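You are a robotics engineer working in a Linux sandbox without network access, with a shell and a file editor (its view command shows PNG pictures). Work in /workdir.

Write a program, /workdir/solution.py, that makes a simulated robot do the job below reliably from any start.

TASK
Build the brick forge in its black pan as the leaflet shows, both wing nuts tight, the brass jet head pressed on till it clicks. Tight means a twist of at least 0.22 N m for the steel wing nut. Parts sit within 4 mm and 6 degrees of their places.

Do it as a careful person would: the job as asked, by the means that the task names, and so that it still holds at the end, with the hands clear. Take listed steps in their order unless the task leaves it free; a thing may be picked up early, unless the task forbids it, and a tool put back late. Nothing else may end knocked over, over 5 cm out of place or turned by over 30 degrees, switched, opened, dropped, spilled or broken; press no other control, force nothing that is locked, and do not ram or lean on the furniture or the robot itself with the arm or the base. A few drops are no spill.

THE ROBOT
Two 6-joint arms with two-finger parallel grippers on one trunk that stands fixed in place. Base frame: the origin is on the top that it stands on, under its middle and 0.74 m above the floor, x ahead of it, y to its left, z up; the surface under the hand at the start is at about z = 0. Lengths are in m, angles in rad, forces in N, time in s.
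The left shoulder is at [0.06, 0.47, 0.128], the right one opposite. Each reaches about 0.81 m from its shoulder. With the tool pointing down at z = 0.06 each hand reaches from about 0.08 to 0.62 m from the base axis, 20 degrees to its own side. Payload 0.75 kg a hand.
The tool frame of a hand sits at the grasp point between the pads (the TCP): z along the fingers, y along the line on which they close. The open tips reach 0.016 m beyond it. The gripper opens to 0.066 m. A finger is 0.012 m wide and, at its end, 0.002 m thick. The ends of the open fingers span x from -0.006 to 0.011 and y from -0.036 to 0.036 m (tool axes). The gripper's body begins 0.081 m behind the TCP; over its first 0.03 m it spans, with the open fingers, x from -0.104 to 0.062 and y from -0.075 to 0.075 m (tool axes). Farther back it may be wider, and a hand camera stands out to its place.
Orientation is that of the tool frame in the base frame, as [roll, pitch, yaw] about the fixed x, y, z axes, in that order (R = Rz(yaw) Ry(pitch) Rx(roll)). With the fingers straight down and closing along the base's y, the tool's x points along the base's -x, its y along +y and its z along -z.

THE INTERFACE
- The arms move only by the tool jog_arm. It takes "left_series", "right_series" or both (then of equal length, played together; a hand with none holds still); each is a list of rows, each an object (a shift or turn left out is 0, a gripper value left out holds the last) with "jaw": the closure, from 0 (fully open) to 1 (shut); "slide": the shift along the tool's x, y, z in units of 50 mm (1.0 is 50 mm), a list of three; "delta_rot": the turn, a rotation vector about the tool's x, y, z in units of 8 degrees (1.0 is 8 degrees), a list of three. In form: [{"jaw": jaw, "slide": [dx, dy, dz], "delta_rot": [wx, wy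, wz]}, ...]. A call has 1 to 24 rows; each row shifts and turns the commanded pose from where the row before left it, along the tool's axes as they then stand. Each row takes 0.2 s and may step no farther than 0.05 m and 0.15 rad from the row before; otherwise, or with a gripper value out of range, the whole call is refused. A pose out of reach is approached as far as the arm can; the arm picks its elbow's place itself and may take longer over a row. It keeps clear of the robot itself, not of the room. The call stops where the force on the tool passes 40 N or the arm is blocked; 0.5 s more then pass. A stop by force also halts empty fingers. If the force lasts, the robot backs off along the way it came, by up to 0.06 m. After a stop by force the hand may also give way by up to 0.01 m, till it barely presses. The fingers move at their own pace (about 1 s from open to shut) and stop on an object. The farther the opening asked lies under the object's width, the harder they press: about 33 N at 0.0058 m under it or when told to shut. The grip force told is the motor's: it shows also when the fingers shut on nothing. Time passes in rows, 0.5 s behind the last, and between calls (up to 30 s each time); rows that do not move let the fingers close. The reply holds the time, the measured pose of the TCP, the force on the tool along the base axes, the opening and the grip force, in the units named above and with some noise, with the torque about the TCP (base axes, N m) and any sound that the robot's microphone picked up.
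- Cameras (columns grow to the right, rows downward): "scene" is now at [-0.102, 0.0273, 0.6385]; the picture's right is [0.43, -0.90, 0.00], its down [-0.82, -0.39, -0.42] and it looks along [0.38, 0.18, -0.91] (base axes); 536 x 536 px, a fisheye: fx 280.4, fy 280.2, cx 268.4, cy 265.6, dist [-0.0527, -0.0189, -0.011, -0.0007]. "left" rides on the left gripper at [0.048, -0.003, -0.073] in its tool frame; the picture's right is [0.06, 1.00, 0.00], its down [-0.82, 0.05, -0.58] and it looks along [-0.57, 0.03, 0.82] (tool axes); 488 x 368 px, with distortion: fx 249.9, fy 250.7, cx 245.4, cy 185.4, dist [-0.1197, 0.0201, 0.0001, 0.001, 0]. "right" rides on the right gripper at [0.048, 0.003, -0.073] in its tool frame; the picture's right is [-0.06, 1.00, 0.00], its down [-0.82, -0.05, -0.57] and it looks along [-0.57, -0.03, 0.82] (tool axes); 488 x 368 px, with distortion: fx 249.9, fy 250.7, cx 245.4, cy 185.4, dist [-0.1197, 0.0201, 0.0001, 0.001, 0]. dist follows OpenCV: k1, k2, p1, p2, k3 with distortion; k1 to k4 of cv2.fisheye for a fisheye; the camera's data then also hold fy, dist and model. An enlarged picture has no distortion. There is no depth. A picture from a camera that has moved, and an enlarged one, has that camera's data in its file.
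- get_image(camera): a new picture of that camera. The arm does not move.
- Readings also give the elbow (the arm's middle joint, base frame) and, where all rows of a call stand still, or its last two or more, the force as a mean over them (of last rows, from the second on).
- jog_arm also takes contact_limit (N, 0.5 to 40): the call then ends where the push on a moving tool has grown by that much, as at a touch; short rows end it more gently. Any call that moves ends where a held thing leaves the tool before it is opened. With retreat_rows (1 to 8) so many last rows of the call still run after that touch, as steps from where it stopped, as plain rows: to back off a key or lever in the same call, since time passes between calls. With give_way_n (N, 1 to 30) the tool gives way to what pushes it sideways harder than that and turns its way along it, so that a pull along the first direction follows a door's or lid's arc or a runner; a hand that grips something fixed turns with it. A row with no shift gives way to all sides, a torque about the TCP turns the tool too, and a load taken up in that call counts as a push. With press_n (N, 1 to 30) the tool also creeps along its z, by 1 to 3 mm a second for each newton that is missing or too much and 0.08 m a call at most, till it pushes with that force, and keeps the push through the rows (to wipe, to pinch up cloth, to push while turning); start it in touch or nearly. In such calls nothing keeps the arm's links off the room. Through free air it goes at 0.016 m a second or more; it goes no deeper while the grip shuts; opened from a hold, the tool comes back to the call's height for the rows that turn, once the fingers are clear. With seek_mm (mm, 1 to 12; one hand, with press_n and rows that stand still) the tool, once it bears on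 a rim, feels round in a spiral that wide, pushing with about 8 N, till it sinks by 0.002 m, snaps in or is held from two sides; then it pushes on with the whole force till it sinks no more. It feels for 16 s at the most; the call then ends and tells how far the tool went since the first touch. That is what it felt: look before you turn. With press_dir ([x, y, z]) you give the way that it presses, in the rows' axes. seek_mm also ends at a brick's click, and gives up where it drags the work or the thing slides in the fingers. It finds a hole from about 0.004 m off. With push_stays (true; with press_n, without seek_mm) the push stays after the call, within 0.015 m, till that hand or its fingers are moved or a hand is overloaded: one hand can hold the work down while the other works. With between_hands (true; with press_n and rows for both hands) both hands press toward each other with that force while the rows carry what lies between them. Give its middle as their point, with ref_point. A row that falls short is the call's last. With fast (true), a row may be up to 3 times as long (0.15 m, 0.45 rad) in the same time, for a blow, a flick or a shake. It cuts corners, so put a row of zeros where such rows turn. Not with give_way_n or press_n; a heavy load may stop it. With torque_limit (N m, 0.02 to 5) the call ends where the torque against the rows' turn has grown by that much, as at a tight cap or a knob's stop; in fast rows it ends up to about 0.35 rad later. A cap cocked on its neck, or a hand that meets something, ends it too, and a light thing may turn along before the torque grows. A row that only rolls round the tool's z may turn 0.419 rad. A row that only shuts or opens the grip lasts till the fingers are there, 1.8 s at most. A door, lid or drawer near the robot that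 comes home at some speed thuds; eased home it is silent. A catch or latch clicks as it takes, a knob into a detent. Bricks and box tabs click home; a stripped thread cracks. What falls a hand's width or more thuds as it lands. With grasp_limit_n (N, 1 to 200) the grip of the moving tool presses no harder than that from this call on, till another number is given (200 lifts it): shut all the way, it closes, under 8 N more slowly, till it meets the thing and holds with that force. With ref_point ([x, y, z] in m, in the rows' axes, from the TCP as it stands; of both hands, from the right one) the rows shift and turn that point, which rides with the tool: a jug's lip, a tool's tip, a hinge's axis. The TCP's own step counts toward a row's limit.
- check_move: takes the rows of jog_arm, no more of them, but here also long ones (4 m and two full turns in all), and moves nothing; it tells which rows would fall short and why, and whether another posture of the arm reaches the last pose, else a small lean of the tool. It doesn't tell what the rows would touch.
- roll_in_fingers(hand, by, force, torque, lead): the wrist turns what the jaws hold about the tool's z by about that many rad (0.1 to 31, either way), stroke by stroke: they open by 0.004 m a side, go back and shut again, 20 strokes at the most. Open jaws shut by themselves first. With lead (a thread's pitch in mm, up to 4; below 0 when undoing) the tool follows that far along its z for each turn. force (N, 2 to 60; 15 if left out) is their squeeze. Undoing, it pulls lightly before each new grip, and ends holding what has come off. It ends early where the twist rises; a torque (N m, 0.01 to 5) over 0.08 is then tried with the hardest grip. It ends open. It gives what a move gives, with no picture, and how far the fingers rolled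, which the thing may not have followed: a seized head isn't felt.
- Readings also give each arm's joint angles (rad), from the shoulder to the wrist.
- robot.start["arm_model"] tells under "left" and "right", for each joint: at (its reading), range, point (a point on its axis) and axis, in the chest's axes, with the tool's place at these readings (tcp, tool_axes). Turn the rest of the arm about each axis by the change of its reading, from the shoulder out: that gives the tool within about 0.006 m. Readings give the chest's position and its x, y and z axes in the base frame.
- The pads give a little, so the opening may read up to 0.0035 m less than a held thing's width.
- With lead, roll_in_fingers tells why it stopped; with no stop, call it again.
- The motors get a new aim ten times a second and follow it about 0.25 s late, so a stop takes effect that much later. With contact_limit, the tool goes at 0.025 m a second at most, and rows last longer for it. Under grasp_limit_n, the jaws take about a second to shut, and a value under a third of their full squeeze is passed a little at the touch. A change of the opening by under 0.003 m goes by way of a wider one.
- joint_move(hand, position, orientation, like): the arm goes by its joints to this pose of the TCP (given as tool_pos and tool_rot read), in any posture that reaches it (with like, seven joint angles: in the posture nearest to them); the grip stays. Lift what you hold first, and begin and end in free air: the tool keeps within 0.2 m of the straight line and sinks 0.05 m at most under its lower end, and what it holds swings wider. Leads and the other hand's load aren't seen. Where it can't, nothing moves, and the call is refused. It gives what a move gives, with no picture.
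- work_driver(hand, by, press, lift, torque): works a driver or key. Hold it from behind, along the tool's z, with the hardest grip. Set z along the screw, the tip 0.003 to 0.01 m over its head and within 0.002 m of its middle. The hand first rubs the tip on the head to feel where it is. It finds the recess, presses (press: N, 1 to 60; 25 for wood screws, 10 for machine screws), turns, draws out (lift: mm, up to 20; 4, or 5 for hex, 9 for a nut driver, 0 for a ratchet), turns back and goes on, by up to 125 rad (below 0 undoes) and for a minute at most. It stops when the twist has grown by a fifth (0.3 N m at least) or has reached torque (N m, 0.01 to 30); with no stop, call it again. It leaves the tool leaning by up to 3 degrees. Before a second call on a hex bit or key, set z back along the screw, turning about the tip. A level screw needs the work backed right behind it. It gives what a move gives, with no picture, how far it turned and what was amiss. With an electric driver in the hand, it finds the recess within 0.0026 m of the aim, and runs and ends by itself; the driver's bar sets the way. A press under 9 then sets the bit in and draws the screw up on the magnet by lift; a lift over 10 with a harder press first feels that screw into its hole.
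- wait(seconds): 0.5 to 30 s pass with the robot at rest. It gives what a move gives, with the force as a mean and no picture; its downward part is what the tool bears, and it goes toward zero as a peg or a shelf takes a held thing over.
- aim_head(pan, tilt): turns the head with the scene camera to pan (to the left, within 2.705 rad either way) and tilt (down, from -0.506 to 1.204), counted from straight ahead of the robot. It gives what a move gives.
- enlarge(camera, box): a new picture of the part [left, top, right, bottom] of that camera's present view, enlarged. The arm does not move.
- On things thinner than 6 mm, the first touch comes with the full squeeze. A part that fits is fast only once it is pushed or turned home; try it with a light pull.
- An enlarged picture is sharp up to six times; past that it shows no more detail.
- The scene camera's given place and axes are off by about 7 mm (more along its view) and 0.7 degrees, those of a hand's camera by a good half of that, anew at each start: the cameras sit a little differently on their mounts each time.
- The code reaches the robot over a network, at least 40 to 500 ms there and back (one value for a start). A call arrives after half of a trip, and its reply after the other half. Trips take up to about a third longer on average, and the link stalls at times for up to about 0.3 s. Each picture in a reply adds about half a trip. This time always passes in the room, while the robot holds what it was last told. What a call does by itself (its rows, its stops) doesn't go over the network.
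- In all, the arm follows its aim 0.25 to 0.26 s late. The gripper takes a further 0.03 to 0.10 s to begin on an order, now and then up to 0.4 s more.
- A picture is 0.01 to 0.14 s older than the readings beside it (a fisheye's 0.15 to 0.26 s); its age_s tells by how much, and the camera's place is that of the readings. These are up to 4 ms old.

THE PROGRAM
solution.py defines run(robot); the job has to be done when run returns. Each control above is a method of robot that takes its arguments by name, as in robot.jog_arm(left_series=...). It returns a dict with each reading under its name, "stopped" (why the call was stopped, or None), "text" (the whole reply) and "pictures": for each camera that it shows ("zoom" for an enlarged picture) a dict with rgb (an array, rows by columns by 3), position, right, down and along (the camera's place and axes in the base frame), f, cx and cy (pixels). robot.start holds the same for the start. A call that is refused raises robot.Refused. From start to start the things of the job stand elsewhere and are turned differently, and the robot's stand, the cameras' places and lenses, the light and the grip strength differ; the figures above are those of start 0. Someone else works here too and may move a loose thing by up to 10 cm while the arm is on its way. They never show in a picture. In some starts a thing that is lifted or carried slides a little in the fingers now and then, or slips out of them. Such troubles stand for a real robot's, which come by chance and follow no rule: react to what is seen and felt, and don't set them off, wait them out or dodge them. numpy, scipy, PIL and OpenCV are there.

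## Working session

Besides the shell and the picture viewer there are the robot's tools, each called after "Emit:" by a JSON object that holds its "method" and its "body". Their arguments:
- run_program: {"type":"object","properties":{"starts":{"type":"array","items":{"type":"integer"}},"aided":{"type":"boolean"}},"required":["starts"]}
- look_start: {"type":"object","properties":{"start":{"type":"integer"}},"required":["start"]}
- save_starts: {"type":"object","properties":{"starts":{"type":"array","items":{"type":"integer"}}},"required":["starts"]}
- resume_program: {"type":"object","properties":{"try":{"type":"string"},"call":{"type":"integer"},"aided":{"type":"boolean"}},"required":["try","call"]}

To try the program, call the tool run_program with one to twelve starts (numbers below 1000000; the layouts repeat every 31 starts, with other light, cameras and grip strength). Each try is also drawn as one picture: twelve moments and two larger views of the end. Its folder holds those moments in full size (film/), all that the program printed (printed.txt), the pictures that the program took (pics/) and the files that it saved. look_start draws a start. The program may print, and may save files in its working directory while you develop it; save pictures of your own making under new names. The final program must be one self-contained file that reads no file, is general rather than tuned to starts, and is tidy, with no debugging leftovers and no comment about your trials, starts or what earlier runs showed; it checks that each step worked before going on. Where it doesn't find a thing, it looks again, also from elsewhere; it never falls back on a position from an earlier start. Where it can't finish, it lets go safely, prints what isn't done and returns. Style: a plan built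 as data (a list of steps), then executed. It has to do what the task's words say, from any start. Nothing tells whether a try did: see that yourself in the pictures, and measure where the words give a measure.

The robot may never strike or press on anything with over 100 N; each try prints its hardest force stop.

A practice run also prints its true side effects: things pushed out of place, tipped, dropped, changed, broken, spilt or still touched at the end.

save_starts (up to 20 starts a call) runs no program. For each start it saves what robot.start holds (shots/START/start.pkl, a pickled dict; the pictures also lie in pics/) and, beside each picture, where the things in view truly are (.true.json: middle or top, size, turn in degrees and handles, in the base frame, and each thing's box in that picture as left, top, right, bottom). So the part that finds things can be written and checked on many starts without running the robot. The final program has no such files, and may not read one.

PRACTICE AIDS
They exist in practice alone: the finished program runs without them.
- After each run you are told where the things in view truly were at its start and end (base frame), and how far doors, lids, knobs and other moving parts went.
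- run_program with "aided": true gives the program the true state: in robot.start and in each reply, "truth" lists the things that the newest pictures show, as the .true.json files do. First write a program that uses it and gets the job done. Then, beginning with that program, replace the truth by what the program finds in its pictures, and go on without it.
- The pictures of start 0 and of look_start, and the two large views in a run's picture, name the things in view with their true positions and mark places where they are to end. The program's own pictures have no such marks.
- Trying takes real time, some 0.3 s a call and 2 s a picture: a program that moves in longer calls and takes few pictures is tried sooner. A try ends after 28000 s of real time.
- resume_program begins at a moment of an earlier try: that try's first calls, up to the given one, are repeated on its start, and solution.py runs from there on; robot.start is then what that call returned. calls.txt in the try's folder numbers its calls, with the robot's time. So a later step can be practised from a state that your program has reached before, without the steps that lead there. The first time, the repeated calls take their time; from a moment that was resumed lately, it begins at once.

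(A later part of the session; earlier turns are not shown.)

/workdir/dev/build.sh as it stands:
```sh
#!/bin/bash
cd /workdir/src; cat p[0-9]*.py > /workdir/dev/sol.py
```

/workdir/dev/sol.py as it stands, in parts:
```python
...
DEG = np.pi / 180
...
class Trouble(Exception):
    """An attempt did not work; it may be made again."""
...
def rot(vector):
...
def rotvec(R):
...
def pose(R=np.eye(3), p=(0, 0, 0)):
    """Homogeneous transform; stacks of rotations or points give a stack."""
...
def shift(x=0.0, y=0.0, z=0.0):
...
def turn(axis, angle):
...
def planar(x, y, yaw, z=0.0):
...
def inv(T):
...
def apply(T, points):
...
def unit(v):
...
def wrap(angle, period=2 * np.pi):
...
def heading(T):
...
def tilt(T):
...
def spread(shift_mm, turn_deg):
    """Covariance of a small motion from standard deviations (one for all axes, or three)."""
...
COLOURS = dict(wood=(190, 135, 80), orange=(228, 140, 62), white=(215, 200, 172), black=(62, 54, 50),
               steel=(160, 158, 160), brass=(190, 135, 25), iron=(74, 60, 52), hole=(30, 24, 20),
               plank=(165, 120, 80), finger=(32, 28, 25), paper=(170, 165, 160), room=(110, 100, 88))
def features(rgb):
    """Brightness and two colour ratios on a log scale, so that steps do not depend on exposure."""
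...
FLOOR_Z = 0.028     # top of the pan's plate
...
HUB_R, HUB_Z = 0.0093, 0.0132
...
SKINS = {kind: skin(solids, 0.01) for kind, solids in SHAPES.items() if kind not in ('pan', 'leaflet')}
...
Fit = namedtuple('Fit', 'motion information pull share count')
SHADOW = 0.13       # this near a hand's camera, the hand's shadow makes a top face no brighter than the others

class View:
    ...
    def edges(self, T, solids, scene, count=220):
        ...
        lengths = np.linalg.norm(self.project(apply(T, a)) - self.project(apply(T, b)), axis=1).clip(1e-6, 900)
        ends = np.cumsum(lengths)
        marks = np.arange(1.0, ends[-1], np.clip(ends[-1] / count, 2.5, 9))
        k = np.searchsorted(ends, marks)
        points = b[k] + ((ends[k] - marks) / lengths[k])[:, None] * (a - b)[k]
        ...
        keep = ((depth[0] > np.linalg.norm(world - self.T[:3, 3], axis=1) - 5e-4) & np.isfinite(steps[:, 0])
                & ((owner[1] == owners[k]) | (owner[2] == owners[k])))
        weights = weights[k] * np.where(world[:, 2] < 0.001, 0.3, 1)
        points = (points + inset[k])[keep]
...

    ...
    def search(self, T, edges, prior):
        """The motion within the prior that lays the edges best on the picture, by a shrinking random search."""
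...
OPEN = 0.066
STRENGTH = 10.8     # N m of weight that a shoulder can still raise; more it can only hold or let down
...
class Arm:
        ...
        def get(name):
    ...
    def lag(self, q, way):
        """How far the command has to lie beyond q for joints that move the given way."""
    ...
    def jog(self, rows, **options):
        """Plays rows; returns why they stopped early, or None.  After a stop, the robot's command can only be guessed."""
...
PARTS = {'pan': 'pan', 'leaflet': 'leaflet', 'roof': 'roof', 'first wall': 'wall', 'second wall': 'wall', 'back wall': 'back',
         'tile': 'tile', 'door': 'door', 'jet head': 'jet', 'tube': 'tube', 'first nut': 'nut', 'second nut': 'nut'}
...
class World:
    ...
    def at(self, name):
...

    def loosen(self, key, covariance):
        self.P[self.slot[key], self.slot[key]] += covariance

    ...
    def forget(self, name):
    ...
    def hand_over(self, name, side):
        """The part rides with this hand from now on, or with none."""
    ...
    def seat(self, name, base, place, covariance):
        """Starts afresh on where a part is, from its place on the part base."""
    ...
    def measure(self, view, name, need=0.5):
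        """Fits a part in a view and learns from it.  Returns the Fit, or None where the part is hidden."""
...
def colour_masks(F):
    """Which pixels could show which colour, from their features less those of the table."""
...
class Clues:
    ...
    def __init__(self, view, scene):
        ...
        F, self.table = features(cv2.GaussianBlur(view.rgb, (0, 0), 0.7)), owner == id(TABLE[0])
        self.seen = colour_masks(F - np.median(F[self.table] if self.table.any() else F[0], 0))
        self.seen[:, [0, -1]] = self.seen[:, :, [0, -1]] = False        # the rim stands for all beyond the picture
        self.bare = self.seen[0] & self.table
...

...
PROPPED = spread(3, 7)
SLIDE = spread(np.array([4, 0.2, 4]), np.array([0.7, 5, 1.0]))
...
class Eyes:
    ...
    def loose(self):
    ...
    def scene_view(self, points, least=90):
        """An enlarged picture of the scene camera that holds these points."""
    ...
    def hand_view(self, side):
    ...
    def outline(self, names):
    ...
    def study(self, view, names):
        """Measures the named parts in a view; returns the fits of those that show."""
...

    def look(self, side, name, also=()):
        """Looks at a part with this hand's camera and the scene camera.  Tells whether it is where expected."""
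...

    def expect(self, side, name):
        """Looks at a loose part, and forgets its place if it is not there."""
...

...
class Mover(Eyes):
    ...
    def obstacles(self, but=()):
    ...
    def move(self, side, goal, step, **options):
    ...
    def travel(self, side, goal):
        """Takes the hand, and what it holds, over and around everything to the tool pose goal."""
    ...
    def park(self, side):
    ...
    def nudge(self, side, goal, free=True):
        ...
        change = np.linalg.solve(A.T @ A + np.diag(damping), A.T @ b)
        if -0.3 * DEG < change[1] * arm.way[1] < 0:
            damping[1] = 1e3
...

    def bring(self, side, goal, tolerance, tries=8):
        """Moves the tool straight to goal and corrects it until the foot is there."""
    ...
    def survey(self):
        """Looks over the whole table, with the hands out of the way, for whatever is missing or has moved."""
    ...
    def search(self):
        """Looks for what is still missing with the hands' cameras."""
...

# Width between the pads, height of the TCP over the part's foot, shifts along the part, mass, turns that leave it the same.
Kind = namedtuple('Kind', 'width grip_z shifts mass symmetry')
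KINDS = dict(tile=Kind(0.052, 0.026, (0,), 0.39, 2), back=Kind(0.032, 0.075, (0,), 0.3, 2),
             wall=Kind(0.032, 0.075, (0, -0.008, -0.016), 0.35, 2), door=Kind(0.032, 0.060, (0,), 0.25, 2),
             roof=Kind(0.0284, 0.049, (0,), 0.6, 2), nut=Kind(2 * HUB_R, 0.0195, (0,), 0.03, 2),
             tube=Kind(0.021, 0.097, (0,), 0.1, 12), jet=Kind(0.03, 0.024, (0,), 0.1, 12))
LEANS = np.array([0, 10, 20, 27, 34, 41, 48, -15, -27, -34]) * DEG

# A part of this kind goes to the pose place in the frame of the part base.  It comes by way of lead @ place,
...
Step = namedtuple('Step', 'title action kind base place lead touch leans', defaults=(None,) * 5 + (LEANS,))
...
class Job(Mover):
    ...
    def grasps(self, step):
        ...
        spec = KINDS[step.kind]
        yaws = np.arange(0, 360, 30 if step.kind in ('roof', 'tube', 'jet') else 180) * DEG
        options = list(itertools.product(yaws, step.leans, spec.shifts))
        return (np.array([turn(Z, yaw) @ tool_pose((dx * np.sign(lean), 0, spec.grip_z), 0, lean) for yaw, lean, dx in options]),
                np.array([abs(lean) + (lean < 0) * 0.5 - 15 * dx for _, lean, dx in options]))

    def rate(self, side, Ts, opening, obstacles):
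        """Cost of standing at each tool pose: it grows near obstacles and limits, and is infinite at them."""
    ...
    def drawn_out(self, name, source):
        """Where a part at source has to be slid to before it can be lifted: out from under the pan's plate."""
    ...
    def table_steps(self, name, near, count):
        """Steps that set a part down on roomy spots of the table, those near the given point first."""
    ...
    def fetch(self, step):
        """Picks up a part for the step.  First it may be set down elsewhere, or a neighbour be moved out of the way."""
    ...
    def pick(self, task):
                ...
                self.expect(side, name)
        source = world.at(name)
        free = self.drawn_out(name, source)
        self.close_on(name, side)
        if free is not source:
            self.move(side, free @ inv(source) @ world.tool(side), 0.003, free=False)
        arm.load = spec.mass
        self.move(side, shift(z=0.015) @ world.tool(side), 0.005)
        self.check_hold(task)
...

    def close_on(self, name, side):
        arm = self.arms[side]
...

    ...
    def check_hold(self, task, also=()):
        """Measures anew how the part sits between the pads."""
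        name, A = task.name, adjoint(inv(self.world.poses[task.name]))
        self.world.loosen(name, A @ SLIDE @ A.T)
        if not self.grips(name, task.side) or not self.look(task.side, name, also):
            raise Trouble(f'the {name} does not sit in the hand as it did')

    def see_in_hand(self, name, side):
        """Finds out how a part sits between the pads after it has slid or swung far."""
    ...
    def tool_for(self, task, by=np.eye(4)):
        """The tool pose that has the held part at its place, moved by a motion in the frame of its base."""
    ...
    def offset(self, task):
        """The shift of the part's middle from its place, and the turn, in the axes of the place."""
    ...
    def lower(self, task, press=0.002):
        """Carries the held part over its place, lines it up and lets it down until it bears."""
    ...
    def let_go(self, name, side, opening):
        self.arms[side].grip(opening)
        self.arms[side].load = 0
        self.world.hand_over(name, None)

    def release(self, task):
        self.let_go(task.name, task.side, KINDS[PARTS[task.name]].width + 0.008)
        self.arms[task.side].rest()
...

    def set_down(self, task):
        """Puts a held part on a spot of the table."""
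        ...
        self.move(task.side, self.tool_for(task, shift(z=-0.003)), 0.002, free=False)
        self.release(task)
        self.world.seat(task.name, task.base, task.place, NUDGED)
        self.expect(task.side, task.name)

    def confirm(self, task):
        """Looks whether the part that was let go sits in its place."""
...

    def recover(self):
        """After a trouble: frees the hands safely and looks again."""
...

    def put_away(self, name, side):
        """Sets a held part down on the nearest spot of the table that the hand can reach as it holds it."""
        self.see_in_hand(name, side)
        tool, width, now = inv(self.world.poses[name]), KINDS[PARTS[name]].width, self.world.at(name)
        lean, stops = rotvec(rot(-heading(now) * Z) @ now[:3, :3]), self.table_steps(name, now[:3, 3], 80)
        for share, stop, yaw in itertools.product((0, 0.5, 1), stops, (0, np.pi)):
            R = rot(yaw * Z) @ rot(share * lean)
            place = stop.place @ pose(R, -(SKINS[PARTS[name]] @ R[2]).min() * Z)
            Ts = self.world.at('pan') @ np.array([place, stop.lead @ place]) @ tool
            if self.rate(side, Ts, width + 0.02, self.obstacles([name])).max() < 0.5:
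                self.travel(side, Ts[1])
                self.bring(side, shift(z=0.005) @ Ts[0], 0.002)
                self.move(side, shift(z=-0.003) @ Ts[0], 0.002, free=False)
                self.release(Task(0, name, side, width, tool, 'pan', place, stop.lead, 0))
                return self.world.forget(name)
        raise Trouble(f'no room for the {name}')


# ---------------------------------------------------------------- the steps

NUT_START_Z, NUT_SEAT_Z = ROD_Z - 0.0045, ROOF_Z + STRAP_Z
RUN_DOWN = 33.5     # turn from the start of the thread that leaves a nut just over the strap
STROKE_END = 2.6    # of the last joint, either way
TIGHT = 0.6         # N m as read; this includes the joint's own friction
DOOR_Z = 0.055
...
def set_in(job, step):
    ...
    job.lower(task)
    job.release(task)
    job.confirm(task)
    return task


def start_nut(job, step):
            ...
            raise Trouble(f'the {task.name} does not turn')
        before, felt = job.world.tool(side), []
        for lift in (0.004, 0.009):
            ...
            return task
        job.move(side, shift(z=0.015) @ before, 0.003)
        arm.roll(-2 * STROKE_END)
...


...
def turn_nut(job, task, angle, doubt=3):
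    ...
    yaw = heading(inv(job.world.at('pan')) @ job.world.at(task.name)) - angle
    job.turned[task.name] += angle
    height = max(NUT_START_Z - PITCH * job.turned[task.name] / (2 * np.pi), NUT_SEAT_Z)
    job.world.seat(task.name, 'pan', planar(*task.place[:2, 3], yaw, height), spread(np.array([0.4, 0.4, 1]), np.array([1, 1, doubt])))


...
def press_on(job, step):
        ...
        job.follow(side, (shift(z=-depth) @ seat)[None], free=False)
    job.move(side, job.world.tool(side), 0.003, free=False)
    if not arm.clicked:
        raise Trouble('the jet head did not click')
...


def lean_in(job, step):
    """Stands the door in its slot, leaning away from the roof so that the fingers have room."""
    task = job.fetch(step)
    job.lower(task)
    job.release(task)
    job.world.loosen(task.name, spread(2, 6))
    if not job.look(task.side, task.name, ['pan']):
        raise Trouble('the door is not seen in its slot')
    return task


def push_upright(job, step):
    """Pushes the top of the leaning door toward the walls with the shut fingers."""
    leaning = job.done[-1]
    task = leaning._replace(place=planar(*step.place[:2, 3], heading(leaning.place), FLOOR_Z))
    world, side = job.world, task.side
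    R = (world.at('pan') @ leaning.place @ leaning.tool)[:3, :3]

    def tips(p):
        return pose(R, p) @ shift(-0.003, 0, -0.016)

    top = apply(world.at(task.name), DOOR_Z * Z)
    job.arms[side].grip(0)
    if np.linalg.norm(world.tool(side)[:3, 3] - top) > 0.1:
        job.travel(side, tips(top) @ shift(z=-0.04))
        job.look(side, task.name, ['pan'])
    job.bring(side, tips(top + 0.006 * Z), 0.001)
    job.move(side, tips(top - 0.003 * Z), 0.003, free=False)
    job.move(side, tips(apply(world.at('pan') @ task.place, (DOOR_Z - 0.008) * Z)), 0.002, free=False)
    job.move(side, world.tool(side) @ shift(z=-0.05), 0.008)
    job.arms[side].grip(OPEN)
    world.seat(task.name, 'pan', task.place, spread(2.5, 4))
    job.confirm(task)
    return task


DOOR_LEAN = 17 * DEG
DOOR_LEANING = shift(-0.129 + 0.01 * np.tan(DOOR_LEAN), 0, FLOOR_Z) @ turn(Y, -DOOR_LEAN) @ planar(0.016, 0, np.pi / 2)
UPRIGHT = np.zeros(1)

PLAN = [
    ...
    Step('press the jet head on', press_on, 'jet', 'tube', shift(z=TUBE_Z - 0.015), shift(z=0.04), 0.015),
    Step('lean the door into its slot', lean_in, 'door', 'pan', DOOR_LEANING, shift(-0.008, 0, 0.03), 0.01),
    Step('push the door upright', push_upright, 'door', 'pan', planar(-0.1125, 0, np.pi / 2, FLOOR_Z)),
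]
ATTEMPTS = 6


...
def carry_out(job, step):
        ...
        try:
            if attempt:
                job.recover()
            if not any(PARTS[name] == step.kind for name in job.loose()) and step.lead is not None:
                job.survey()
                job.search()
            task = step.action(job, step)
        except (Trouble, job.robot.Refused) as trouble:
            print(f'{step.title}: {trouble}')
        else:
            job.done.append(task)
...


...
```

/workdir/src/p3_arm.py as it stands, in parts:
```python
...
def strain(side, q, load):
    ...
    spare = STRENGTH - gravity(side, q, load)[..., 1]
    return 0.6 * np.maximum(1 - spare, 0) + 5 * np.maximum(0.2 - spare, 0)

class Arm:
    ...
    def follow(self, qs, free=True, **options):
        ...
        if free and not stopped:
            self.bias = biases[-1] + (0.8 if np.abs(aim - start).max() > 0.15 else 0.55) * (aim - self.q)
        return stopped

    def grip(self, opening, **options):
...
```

```bash
cd /workdir && cat > dev/ed.py <<'E'
p0,p1,p2,p3,p4,p5,p6,p7,p8=sorted(__import__('glob').glob('/workdir/src/p[0-8]*.py'))
def sub(f,a,b,n=1):
    s=open(f).read(); assert s.count(a)==n,(f,a[:80],s.count(a)); open(f,'w').write(s.replace(a,b))
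def between(f,a,b,new):
    """replaces from the start of a up to (not including) b"""
    s=open(f).read(); assert s.count(a)==1,(f,a,s.count(a)); i=s.index(a); j=s.index(b,i+1) if b else len(s); open(f,'w').write(s[:i]+new+s[j:])
E
cd dev && python3 - <<'E'
from ed import *
# edges: no crash without edges; creases in the hand's shadow do not show
sub(p2,'''        ends = np.cumsum(lengths)
        marks = np.arange(1.0, ends[-1], np.clip(ends[-1] / count, 2.5, 9))
''','''        ends = np.cumsum(lengths)
        marks = np.arange(1.0, lengths.sum(), np.clip(lengths.sum() / count, 2.5, 9))
''')
sub(p2,'''                & ((owner[1] == owners[k]) | (owner[2] == owners[k])))
''','''                & ((owner[1] == owners[k]) | (owner[2] == owners[k])) & ((owner[1] != owner[2]) | (depth[0] > SHADOW)))
''')
sub(p2,"SHADOW = 0.13       # this near a hand's camera, the hand's shadow makes a top face no brighter than the others","SHADOW = 0.13       # this near a hand's camera, all faces of a thing look alike in the hand's shadow")
# arm
sub(p3,"    return 0.6 * np.maximum(1 - spare, 0) + 5 * np.maximum(0.2 - spare, 0)","    return 0.4 * np.maximum(0.8 - spare, 0) + 5 * np.maximum(0.2 - spare, 0)")
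sub(p3,'''            self.bias = biases[-1] + (0.8 if np.abs(aim - start).max() > 0.15 else 0.55) * (aim - self.q)
        return stopped
''','''            self.bias = (biases[-1] + (0.8 if np.abs(aim - start).max() > 0.15 else 0.55) * (aim - self.q)).clip(-2 * DEG, 2 * DEG)
            self.bias[1] = max(self.bias[1], -0.5 * DEG if self.overloaded() else -1.2 * DEG)
        return stopped

    def overloaded(self):
        return gravity(self.side, self.q, self.load)[1] > STRENGTH

    def unload(self):
        """Stops bearing or pressing on what the hand holds, so that the hand stays where it is when it opens."""
        self.load, self.way = 0.0, np.zeros(6)
        self.jog(self.rows_to([self.q + self.lag(self.q, 0) + self.bias]))
''')
# belief
sub(p4,'''    def loosen(self, key, covariance):''','''    def belief(self):
        return self.x.copy(), self.P.copy(), dict(self.poses)

    def believe(self, belief):
        self.x, self.P, self.poses = (field.copy() for field in belief)

    def loosen(self, key, covariance):''')
# table colour
sub(p6,'''        self.seen = colour_masks(F - np.median(F[self.table] if self.table.any() else F[0], 0))
''','''        wood = F[self.table & (F[..., 1] > 0.6)]
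        self.seen = colour_masks(F - (np.median(wood, 0) if len(wood) > 200 else features(COLOURS['wood'])))
''')
between(p7,"    def look(self, side, name, also=()):","    def expect(",'''    def weigh(self, name, views):
        """Measures a part in the views, in the order that suits them all best.  Above zero: it is there."""
        before, results = self.world.belief(), []
        for order in itertools.permutations(views):
            self.world.believe(before)
            fits = [fit for view in order for fit in self.study(view, [name]).values()]
            results.append((sum(fit.count * (fit.share - 0.5) for fit in fits), self.world.belief()))
            if all(fit.share > 0.7 for fit in fits):
                break
        score, belief = max(results, key=lambda row: row[0])
        self.world.believe(belief)
        return score

    def look(self, side, name, also=()):
        """Looks at a part with this hand's camera and the scene camera.  Tells whether it is where expected."""
        views = [self.hand_view(side), self.scene_view(self.outline([name, *also]))]
        for view in views:
            self.study(view, [other for other in self.placed if other != name])
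        return self.weigh(name, views) > 0

''')
sub(p7,'''        if -0.3 * DEG < change[1] * arm.way[1] < 0:''','''        if -0.3 * DEG < change[1] * arm.way[1] < 0 or change[1] < 0 and arm.overloaded():''')
sub(p7,"np.array([abs(lean) + (lean < 0) * 0.5 - 15 * dx for _, lean, dx in options]))","np.array([abs(lean) + (lean < 0) * 0.5 + (lean > 0.8) * 0.2 - 15 * dx for _, lean, dx in options]))")
sub(p7,'''        source = world.at(name)
        free = self.drawn_out(name, source)
        self.close_on(name, side)
        if free is not source:
            self.move(side, free @ inv(source) @ world.tool(side), 0.003, free=False)
        arm.load = spec.mass
''','''        self.close_on(name, side)
        self.slide_out(task)
        arm.load = spec.mass
''')
sub(p7,'''    def close_on(self, name, side):''','''    def slide_out(self, task):
        """Draws a gripped part along the table until nothing is over it."""
        for beyond in (0.004, 0.01, 0.016, 0.022):
            source = self.world.at(task.name)
            way = (self.drawn_out(task.name, source) - source)[:3, 3]
            if not way.any():
                return
            self.move(task.side, pose(p=way + beyond * unit(way)) @ self.world.tool(task.side), 0.003, free=False)
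            self.check_hold(task)
        raise Trouble(f'the {task.name} is stuck under the pan')

    def close_on(self, name, side):''')
sub(p7,'''        self.world.loosen(name, A @ SLIDE @ A.T)
        if not self.grips''','''        self.world.loosen(name, A @ SLIDE @ A.T + spread(0, 3 * Z) * KINDS[PARTS[name]].round)
        if not self.grips''')
between(p7,"# Width between the pads,","LEANS =",'''# Width between the pads, height of the TCP over the part's foot, shifts along the part, mass,
# whether the pads meet something round, and the number of turns that leave the part the same.
Kind = namedtuple('Kind', 'width grip_z shifts mass round symmetry')
KINDS = dict(tile=Kind(0.052, 0.026, (0,), 0.39, False, 2), back=Kind(0.032, 0.075, (0,), 0.3, False, 2),
             wall=Kind(0.032, 0.075, (0, -0.008, -0.016), 0.35, False, 2), door=Kind(0.032, 0.060, (0,), 0.25, False, 2),
             roof=Kind(0.0284, 0.049, (0,), 0.6, True, 2), nut=Kind(2 * HUB_R, 0.0195, (0,), 0.03, False, 2),
             tube=Kind(0.021, 0.097, (0,), 0.1, True, 12), jet=Kind(0.03, 0.024, (0,), 0.1, True, 12))
''')
sub(p7,"30 if step.kind in ('roof', 'tube', 'jet') else 180","30 if spec.round else 180")
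sub(p7,'''        self.arms[side].grip(opening)
        self.arms[side].load = 0
        self.world.hand_over(name, None)
''','''        self.world.hand_over(name, None)
        self.arms[side].unload()
        self.arms[side].grip(opening)
''')
between(p7,"    def confirm(self, task):","    def recover(",'''    def sits(self, task):
        shifted, turned = map(np.linalg.norm, self.offset(task))
        return shifted < 0.0037 and turned < 5 * DEG

    def confirm(self, task):
        """Looks whether the part that was let go sits in its place."""
        if not self.look(task.side, task.name, ['pan']) or not self.sits(task):
            raise Trouble(f'the {task.name} is not seen in its place')

    def arrived(self, step):
        """The Task of a part that has come to sit in the step's place although the attempt broke off, or None."""
        world, task = self.world, self.tried[-1]
        goal = world.at(step.base) @ step.place
        if PARTS[task.name] != step.kind or task.name in world.poses and np.linalg.norm((world.at(task.name) - goal)[:3, 3]) > 0.04:
            return None
        view = self.scene_view(np.vstack([self.outline(['pan']), apply(goal, SKINS[step.kind])]))
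        self.study(view, self.placed)
        before, found = world.belief(), []
        for yaw in np.arange(0, 180, 20) * DEG if step.kind == 'nut' else (0, np.pi):
            world.believe(before)
            world.seat(task.name, step.base, step.place @ turn(Z, yaw), PROPPED)
            fit = world.measure(view, task.name)
            found.append((fit.share if fit else 0, world.belief()))
        share, belief = max(found, key=lambda row: row[0])
        world.believe(belief if share > 0.65 else before)
        if share > 0.65:
            yaw = heading(inv(goal) @ world.at(task.name))
            task = task._replace(base=step.base, place=step.place @ turn(Z, yaw if step.kind == 'nut' else yaw - wrap(yaw, np.pi)))
            return task if self.sits(task) else None
        return None

''')
between(p7,"    def put_away(self, name, side):",None,'''    def put_away(self, name, side):
        """Sets a held part down: straight down if it is just over the table, else on the nearest spot that suits the hand."""
        self.see_in_hand(name, side)
        tool, points = inv(self.world.poses[name]), SKINS[PARTS[name]]
        now, width = self.world.at(name), KINDS[PARTS[name]].width
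        height = apply(now, points)[:, 2].min()
        goal = shift(z=-height) @ now @ tool
        if height > 0.02:
            lean, stops = rotvec(rot(-heading(now) * Z) @ now[:3, :3]), self.table_steps(name, now[:3, 3], 80)
            for share, stop, yaw in itertools.product((0, 0.5, 1), stops, (0, np.pi)):
                R = rot(yaw * Z) @ rot(share * lean)
                goal = self.world.at('pan') @ stop.place @ pose(R, -(points @ R[2]).min() * Z) @ tool
                if self.rate(side, np.array([goal, stop.lead @ goal]), width + 0.02, self.obstacles([name])).max() < 0.5:
                    break
            else:
                raise Trouble(f'no room for the {name}')
            self.travel(side, stop.lead @ goal)
            self.bring(side, shift(z=0.005) @ goal, 0.002)
        self.move(side, shift(z=-0.003) @ goal, 0.002, free=False)
        self.release(name, side)
        self.world.forget(name)


''')
between(p7,"    def release(self, task):","    def set_down(",'''    def release(self, name, side):
        self.let_go(name, side, KINDS[PARTS[name]].width + 0.008)
        self.arms[side].rest()
        self.world.loosen(name, spread(2, 2))
        self.move(side, self.world.tool(side) @ shift(z=-0.05), 0.008)

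''')
sub(p7,"        self.release(task)\n","        self.release(task.name, task.side)\n")
sub(p8,"    job.release(task)\n","    job.release(task.name, task.side)\n",3)
between(p8,"        before, felt = job.world.tool(side), []","        job.move(side, shift(z=0.015) @ before",'''        before = job.world.tool(side)
        for lift in (0.003, 0.005, 0.007):
            job.move(side, shift(z=lift) @ before, 0.002, free=False)
            if arm.force[2] < -CAUGHT:
                job.let_go(task.name, side, OPEN)
                return task
''')
sub(p8,"TIGHT = 0.6 ","CAUGHT = 6.5        # N of pull that a nut withstands only on its thread\nTIGHT = 0.6 ")
sub(p8,"    job.turned[task.name] += angle\n","    job.turned[task.name] = job.turned.get(task.name, 2 * STROKE_END) + angle\n")
sub(p8,"    job.move(side, job.world.tool(side), 0.003, free=False)\n    if not arm.clicked:","    arm.unload()\n    if not arm.clicked:")
between(p8,"def lean_in(job, step):","UPRIGHT =",'''def lean_in(job, step):
    """Stands the door in its slot against the outer rim, leaning away from the roof so that the fingers have room."""
    task = job.fetch(step._replace(place=DOOR_LEANING))
    job.lower(task)
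    job.move(task.side, job.tool_for(task, shift(-0.006, 0, -0.001)), 0.002, free=False)
    job.release(task.name, task.side)
    job.world.loosen(task.name, spread(2, 6))
    if not job.look(task.side, task.name, ['pan']):
        raise Trouble('the door is not seen in its slot')


def stand_door(job, step):
    """Leans the door into its slot and pushes its top toward the walls with the shut fingers."""
    world = job.world
    if 'door' not in world.poses or np.linalg.norm((inv(world.at('pan')) @ world.at('door') - step.place)[:3, 3]) > 0.006 \\
            or tilt(world.at('door')) > 14 * DEG:
        lean_in(job, step)
    leaning = job.tried[-1]
    task, side = leaning._replace(place=planar(*step.place[:2, 3], heading(leaning.place), FLOOR_Z)), leaning.side
    R = (world.at('pan') @ leaning.place @ leaning.tool)[:3, :3]

    def tips(p):
        return pose(R, p) @ shift(-0.003, 0, -0.016)

    top = apply(world.at('door'), DOOR_Z * Z)
    job.arms[side].grip(0)
    if np.linalg.norm(world.tool(side)[:3, 3] - top) > 0.1:
        job.travel(side, tips(top) @ shift(z=-0.04))
        job.look(side, 'door', ['pan'])
    job.bring(side, tips(top + 0.006 * Z), 0.001)
    job.move(side, tips(top - 0.003 * Z), 0.003, free=False)
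    job.move(side, tips(apply(world.at('pan') @ task.place, (DOOR_Z - 0.008) * Z)), 0.002, free=False)
    job.move(side, world.tool(side) @ shift(z=-0.05), 0.008)
    job.arms[side].grip(OPEN)
    world.loosen('door', spread(2, np.array([10, 1, 2])))
    job.look(side, 'door', ['pan'])
    job.park(side)
    job.confirm(task)
    return task


DOOR_LEAN = 17 * DEG
DOOR_LEANING = shift(-0.129 + 0.01 * np.tan(DOOR_LEAN), 0, FLOOR_Z) @ turn(Y, -DOOR_LEAN) @ planar(0.016, 0, np.pi / 2)
''')
between(p8,"    Step('lean the door into its slot'","]\nATTEMPTS","    Step('stand the door in its slot', stand_door, 'door', 'pan', planar(-0.1125, 0, np.pi / 2, FLOOR_Z), shift(-0.008, 0, 0.03), 0.01),\n")
between(p8,"            if attempt:\n","        except (Trouble, job.robot.Refused)",'''            if attempt:
                job.recover()
            task = job.arrived(step) if job.tried else None
            if not task:
                if step.lead is not None and not any(PARTS[name] == step.kind for name in job.loose()):
                    job.survey()
                    job.search()
                task = step.action(job, step)
''')
E
bash build.sh; grep -n "turned\[" /workdir/src/p8*.py
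```

```text
66:    job.turned[task.name] = job.turned.get(task.name, 2 * STROKE_END) + angle
67:    height = max(NUT_START_Z - PITCH * job.turned[task.name] / (2 * np.pi), NUT_SEAT_Z)
116:        start, far = arm.q[5], job.turned[task.name] + np.pi < RUN_DOWN + 1
130:        if tight or job.turned[task.name] > enough:
```

```bash
cd /workdir; wc -l src/*.py; ls dev | head -100; cat solution.py; cat dev/harness.py
```

```text
  100 src/p0_head.py
  178 src/p1_shapes.py
  156 src/p2_see.py
  163 src/p3_arm.py
  177 src/p4_world.py
  130 src/p5_route.py
   87 src/p6_find.py
  604 src/p7_job.py
  289 src/p8_steps.py
 1884 total
__pycache__
ba0.py
ba0b.py
ba1.pkl
ba1.py
ba2.pkl
ba2.py
ba3.pkl
ba3.py
build.sh
cams.pkl
dv.py
ed.py
g2.py
grid.py
harness.py
jl.py
kfit.py
kin0.py
lagfit.py
lagfit2.py
lagfit3.py
lg.py
lim.py
lim2.py
mass.py
mass2.py
p7_old.txt
p7_prev.txt
p7_prev2.txt
plot.py
pull.py
re1.py
rt.py
run_first5.py
sceneT.pkl
sheet.py
sol.py
survey_truth.pkl
sv.py
t1.py
t10.py
t11.py
t12.py
t13.py
t14.py
t2.py
t20.py
t21.py
t22.py
t23.py
t3.py
t4.py
t5.py
t6.py
t7.py
t8.py
t9.py
vis0.py
vs.py
w0.pkl
import sys; sys.path.insert(0,'/workdir/dev')
from harness import *
run=full()
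"""wraps the robot for logging; saves overlays and job states"""
import sys; sys.path.insert(0,'/workdir/dev')
from dv import *
import builtins, traceback
class Log:
    f=None; n=0; t=0; recs=[]
def log(*a):
    if Log.f is None: Log.f=open('log.txt','w')
    builtins.print('[%d %.0f]'%(Log.n,Log.t),*a,file=Log.f,flush=True)
sol.print=log
class Wrap:
    def __init__(s,robot): s._r=robot; s.start=robot.start; s.Refused=robot.Refused; s.truth=robot.start.get('truth')
    def __getattr__(s,name):
        f=getattr(s._r,name)
        def g(**k):
            r=f(**k); Log.n+=1; Log.t=r.get('time_s',Log.t)
            if r.get('truth'): s.truth=r['truth']
            if r.get('stopped'): log('STOPPED',r['stopped'])
            Log.recs.append((Log.n,name,k,{a:b for a,b in r.items() if a!='pictures'}))
            for ln in r['text'].split('\n'):
                if any(w in ln.lower() for w in ('sound','heard','click','thud','crack','short')): log('TEXT',ln[:200])
            return r
        return g
MM=np.r_[[1e3]*3,[1/DEG]*3]
def patch(save=True):
    study=Job.study
    def study2(s,view,names,*a,**k):
        w=s.world
        if save: snapshot(s,view,names)
        fits=study(s,view,names,*a,**k)
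        log('look',view.camera,*['| %s %.2f/%d %s'%(n,f.share,f.count,(f.motion*MM).round(1).tolist() if f.share>.3 and np.abs(f.motion*MM).max()>1 else '') for n,f in fits.items()],vs_truth(s,names[-1]) if names[-1]!='pan' else '')
        if save: cv2.imwrite('v%04d.jpg'%Log.n,overlay(w,view,names,hands=False)[...,::-1])
        return fits
    Job.study=study2
    follow=Arm.follow; Log.moves=[]
    def follow2(s,qs,free=True,**k):
        q0=s.q.copy(); r=follow(s,qs,free,**k)
        Log.moves.append(dict(n=Log.n,side=s.side,q0=q0,aim=np.array(qs)[-1],q=s.q.copy(),cmd=s.command.copy(),way=s.way.copy(),load=s.load,free=free,stop=r,bias=s.bias.copy(),rows=len(qs)))
        e=untwist(inv(pose(p=forward(s.side,s.q)[-1][:3,3]))@forward(s.side,qs[-1])[-1]@inv(pose(forward(s.side,s.q)[-1][:3,:3])))*MM
        log('  mv',s.side,len(qs),'err',e.round(1).tolist(),'F',s.force.tolist(),'' if free else 'contact'); return r
    Arm.follow=follow2
def snapshot(job,view,names):
    r=job.robot; attach(job,None); rgb=view.rgb; lens=job.lens; job.lens={k:v for k,v in lens.items() if k!='rgb'}
    view.rgb=cv2.imencode('.jpg',rgb,[cv2.IMWRITE_JPEG_QUALITY,98,cv2.IMWRITE_JPEG_SAMPLING_FACTOR,cv2.IMWRITE_JPEG_SAMPLING_FACTOR_444])[1]
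    pickle.dump((job,view,names),open('s%04d.pkl'%Log.n,'wb')); view.rgb=rgb; attach(job,r)
def snap(run,n):
    job,view,names=pickle.load(open(min(glob.glob('/workdir/runs/%s*'%run),key=len)+'/s%04d.pkl'%n,'rb')); view.rgb=cv2.imdecode(view.rgb,1); view.T=job.world.at(view.camera); return job,view,names
def checkpoint(job,tag):
    r=job.robot; attach(job,None)
    pickle.dump((job,Log.n),open('state_%s.pkl'%tag,'wb')); attach(job,r); log('CHECKPOINT',tag)
def attach(job,r):
    job.robot=job.world.robot=r
    for a in job.arms.values(): a.robot=r; a.reply={k:v for k,v in a.reply.items() if k!='pictures'}
def restore(path,r):
    job,Log.n=pickle.load(open(path,'rb')); attach(job,r); return job
def guarded(f):
    def run(robot):
        t=time.process_time(); t0=time.strftime('%H:%M:%S')
        try: f(Wrap(robot))
        except Exception: log(traceback.format_exc()); builtins.print(traceback.format_exc()[-600:])
        pickle.dump((Log.recs,getattr(Log,'moves',None)),open('recs.pkl','wb')); builtins.print('cpu %.0f sim %.0f calls %d wall %s-%s'%(time.process_time()-t,Log.t,Log.n,t0,time.strftime('%H:%M:%S')))
    return run
def aided_start(robot):
    job=Job(robot); w=job.world
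    put_truth(w,robot.start['truth'])
    return job

def full(resume=None,stop=None):
    """the whole program with a log; resume=(run,tag) goes on from a checkpoint"""
    patch(); carry=sol.carry_out
    def carry2(job,step):
        if stop is not None and len(job.done)>=stop: raise SystemError('stop')
        log('STEP',step.title)
        try: carry(job,step)
        except Trouble as e:
            if 'tighten' not in step.title: raise
            sol.print('FAILED',e); job.done.append(None); job.recover()
        checkpoint(job,len(job.done))
        t=job.done[-1]
        if t: o=job.offset(t); log('OFFSET',t.name,(o[0]*1e3).round(1).tolist(),(o[1]/DEG).round(1).tolist(),job.turned)
    sol.carry_out=carry2
    pick=Job.pick
    def pick2(s,t):
        log('PICK',t.name,t.side,'cost %.1f lean %.0f open %.3f'%(t.cost,np.arcsin(t.tool[2,0])/DEG,t.opening),'at',s.world.at(t.name)[:3,3].round(3).tolist(),'%.0f'%(heading(s.world.at(t.name))/DEG)); return pick(s,t)
    Job.pick=pick2
    def pr(*a): log('PRINT',*a); builtins.print('[%d]'%Log.n,*a)
    sol.print=pr
    def go(robot):
        if not resume: return sol.run(robot)
        job=restore(min(glob.glob('/workdir/runs/%s*'%resume[0]),key=len)+'/state_%s.pkl'%resume[1],robot)
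        for a in job.arms.values(): a.read(robot.start)
        job.frames={s:(0,0,488,368) for s in job.arms}
        for step in sol.PLAN[len(job.done):]: sol.carry_out(job,step)
        for side in job.arms: job.park(side)
    return guarded(go)
def vs_truth(job,name):
    tr=getattr(job.robot,'truth',None)
    c=[t for t in tr or [] if t['name'] in KIND and KIND[t['name']][0]==PARTS[name]]
    if not c or name not in job.world.poses: return ''
    pts=apply(job.world.at(name),np.vstack([s.edges[0] for s in SHAPES[PARTS[name]]])); loc=np.vstack([s.edges[0] for s in SHAPES[PARTS[name]]])
    mid=apply(job.world.at(name),(loc.max(0)+loc.min(0))/2); t=min(c,key=lambda t:np.linalg.norm(mid-t['centre']))
    return ' TRUE d%s tilt %s/%.0f'%(((mid-t['centre'])*1e3).round().astype(int).tolist(),t['tilt'],tilt(job.world.at(name))/DEG)
```

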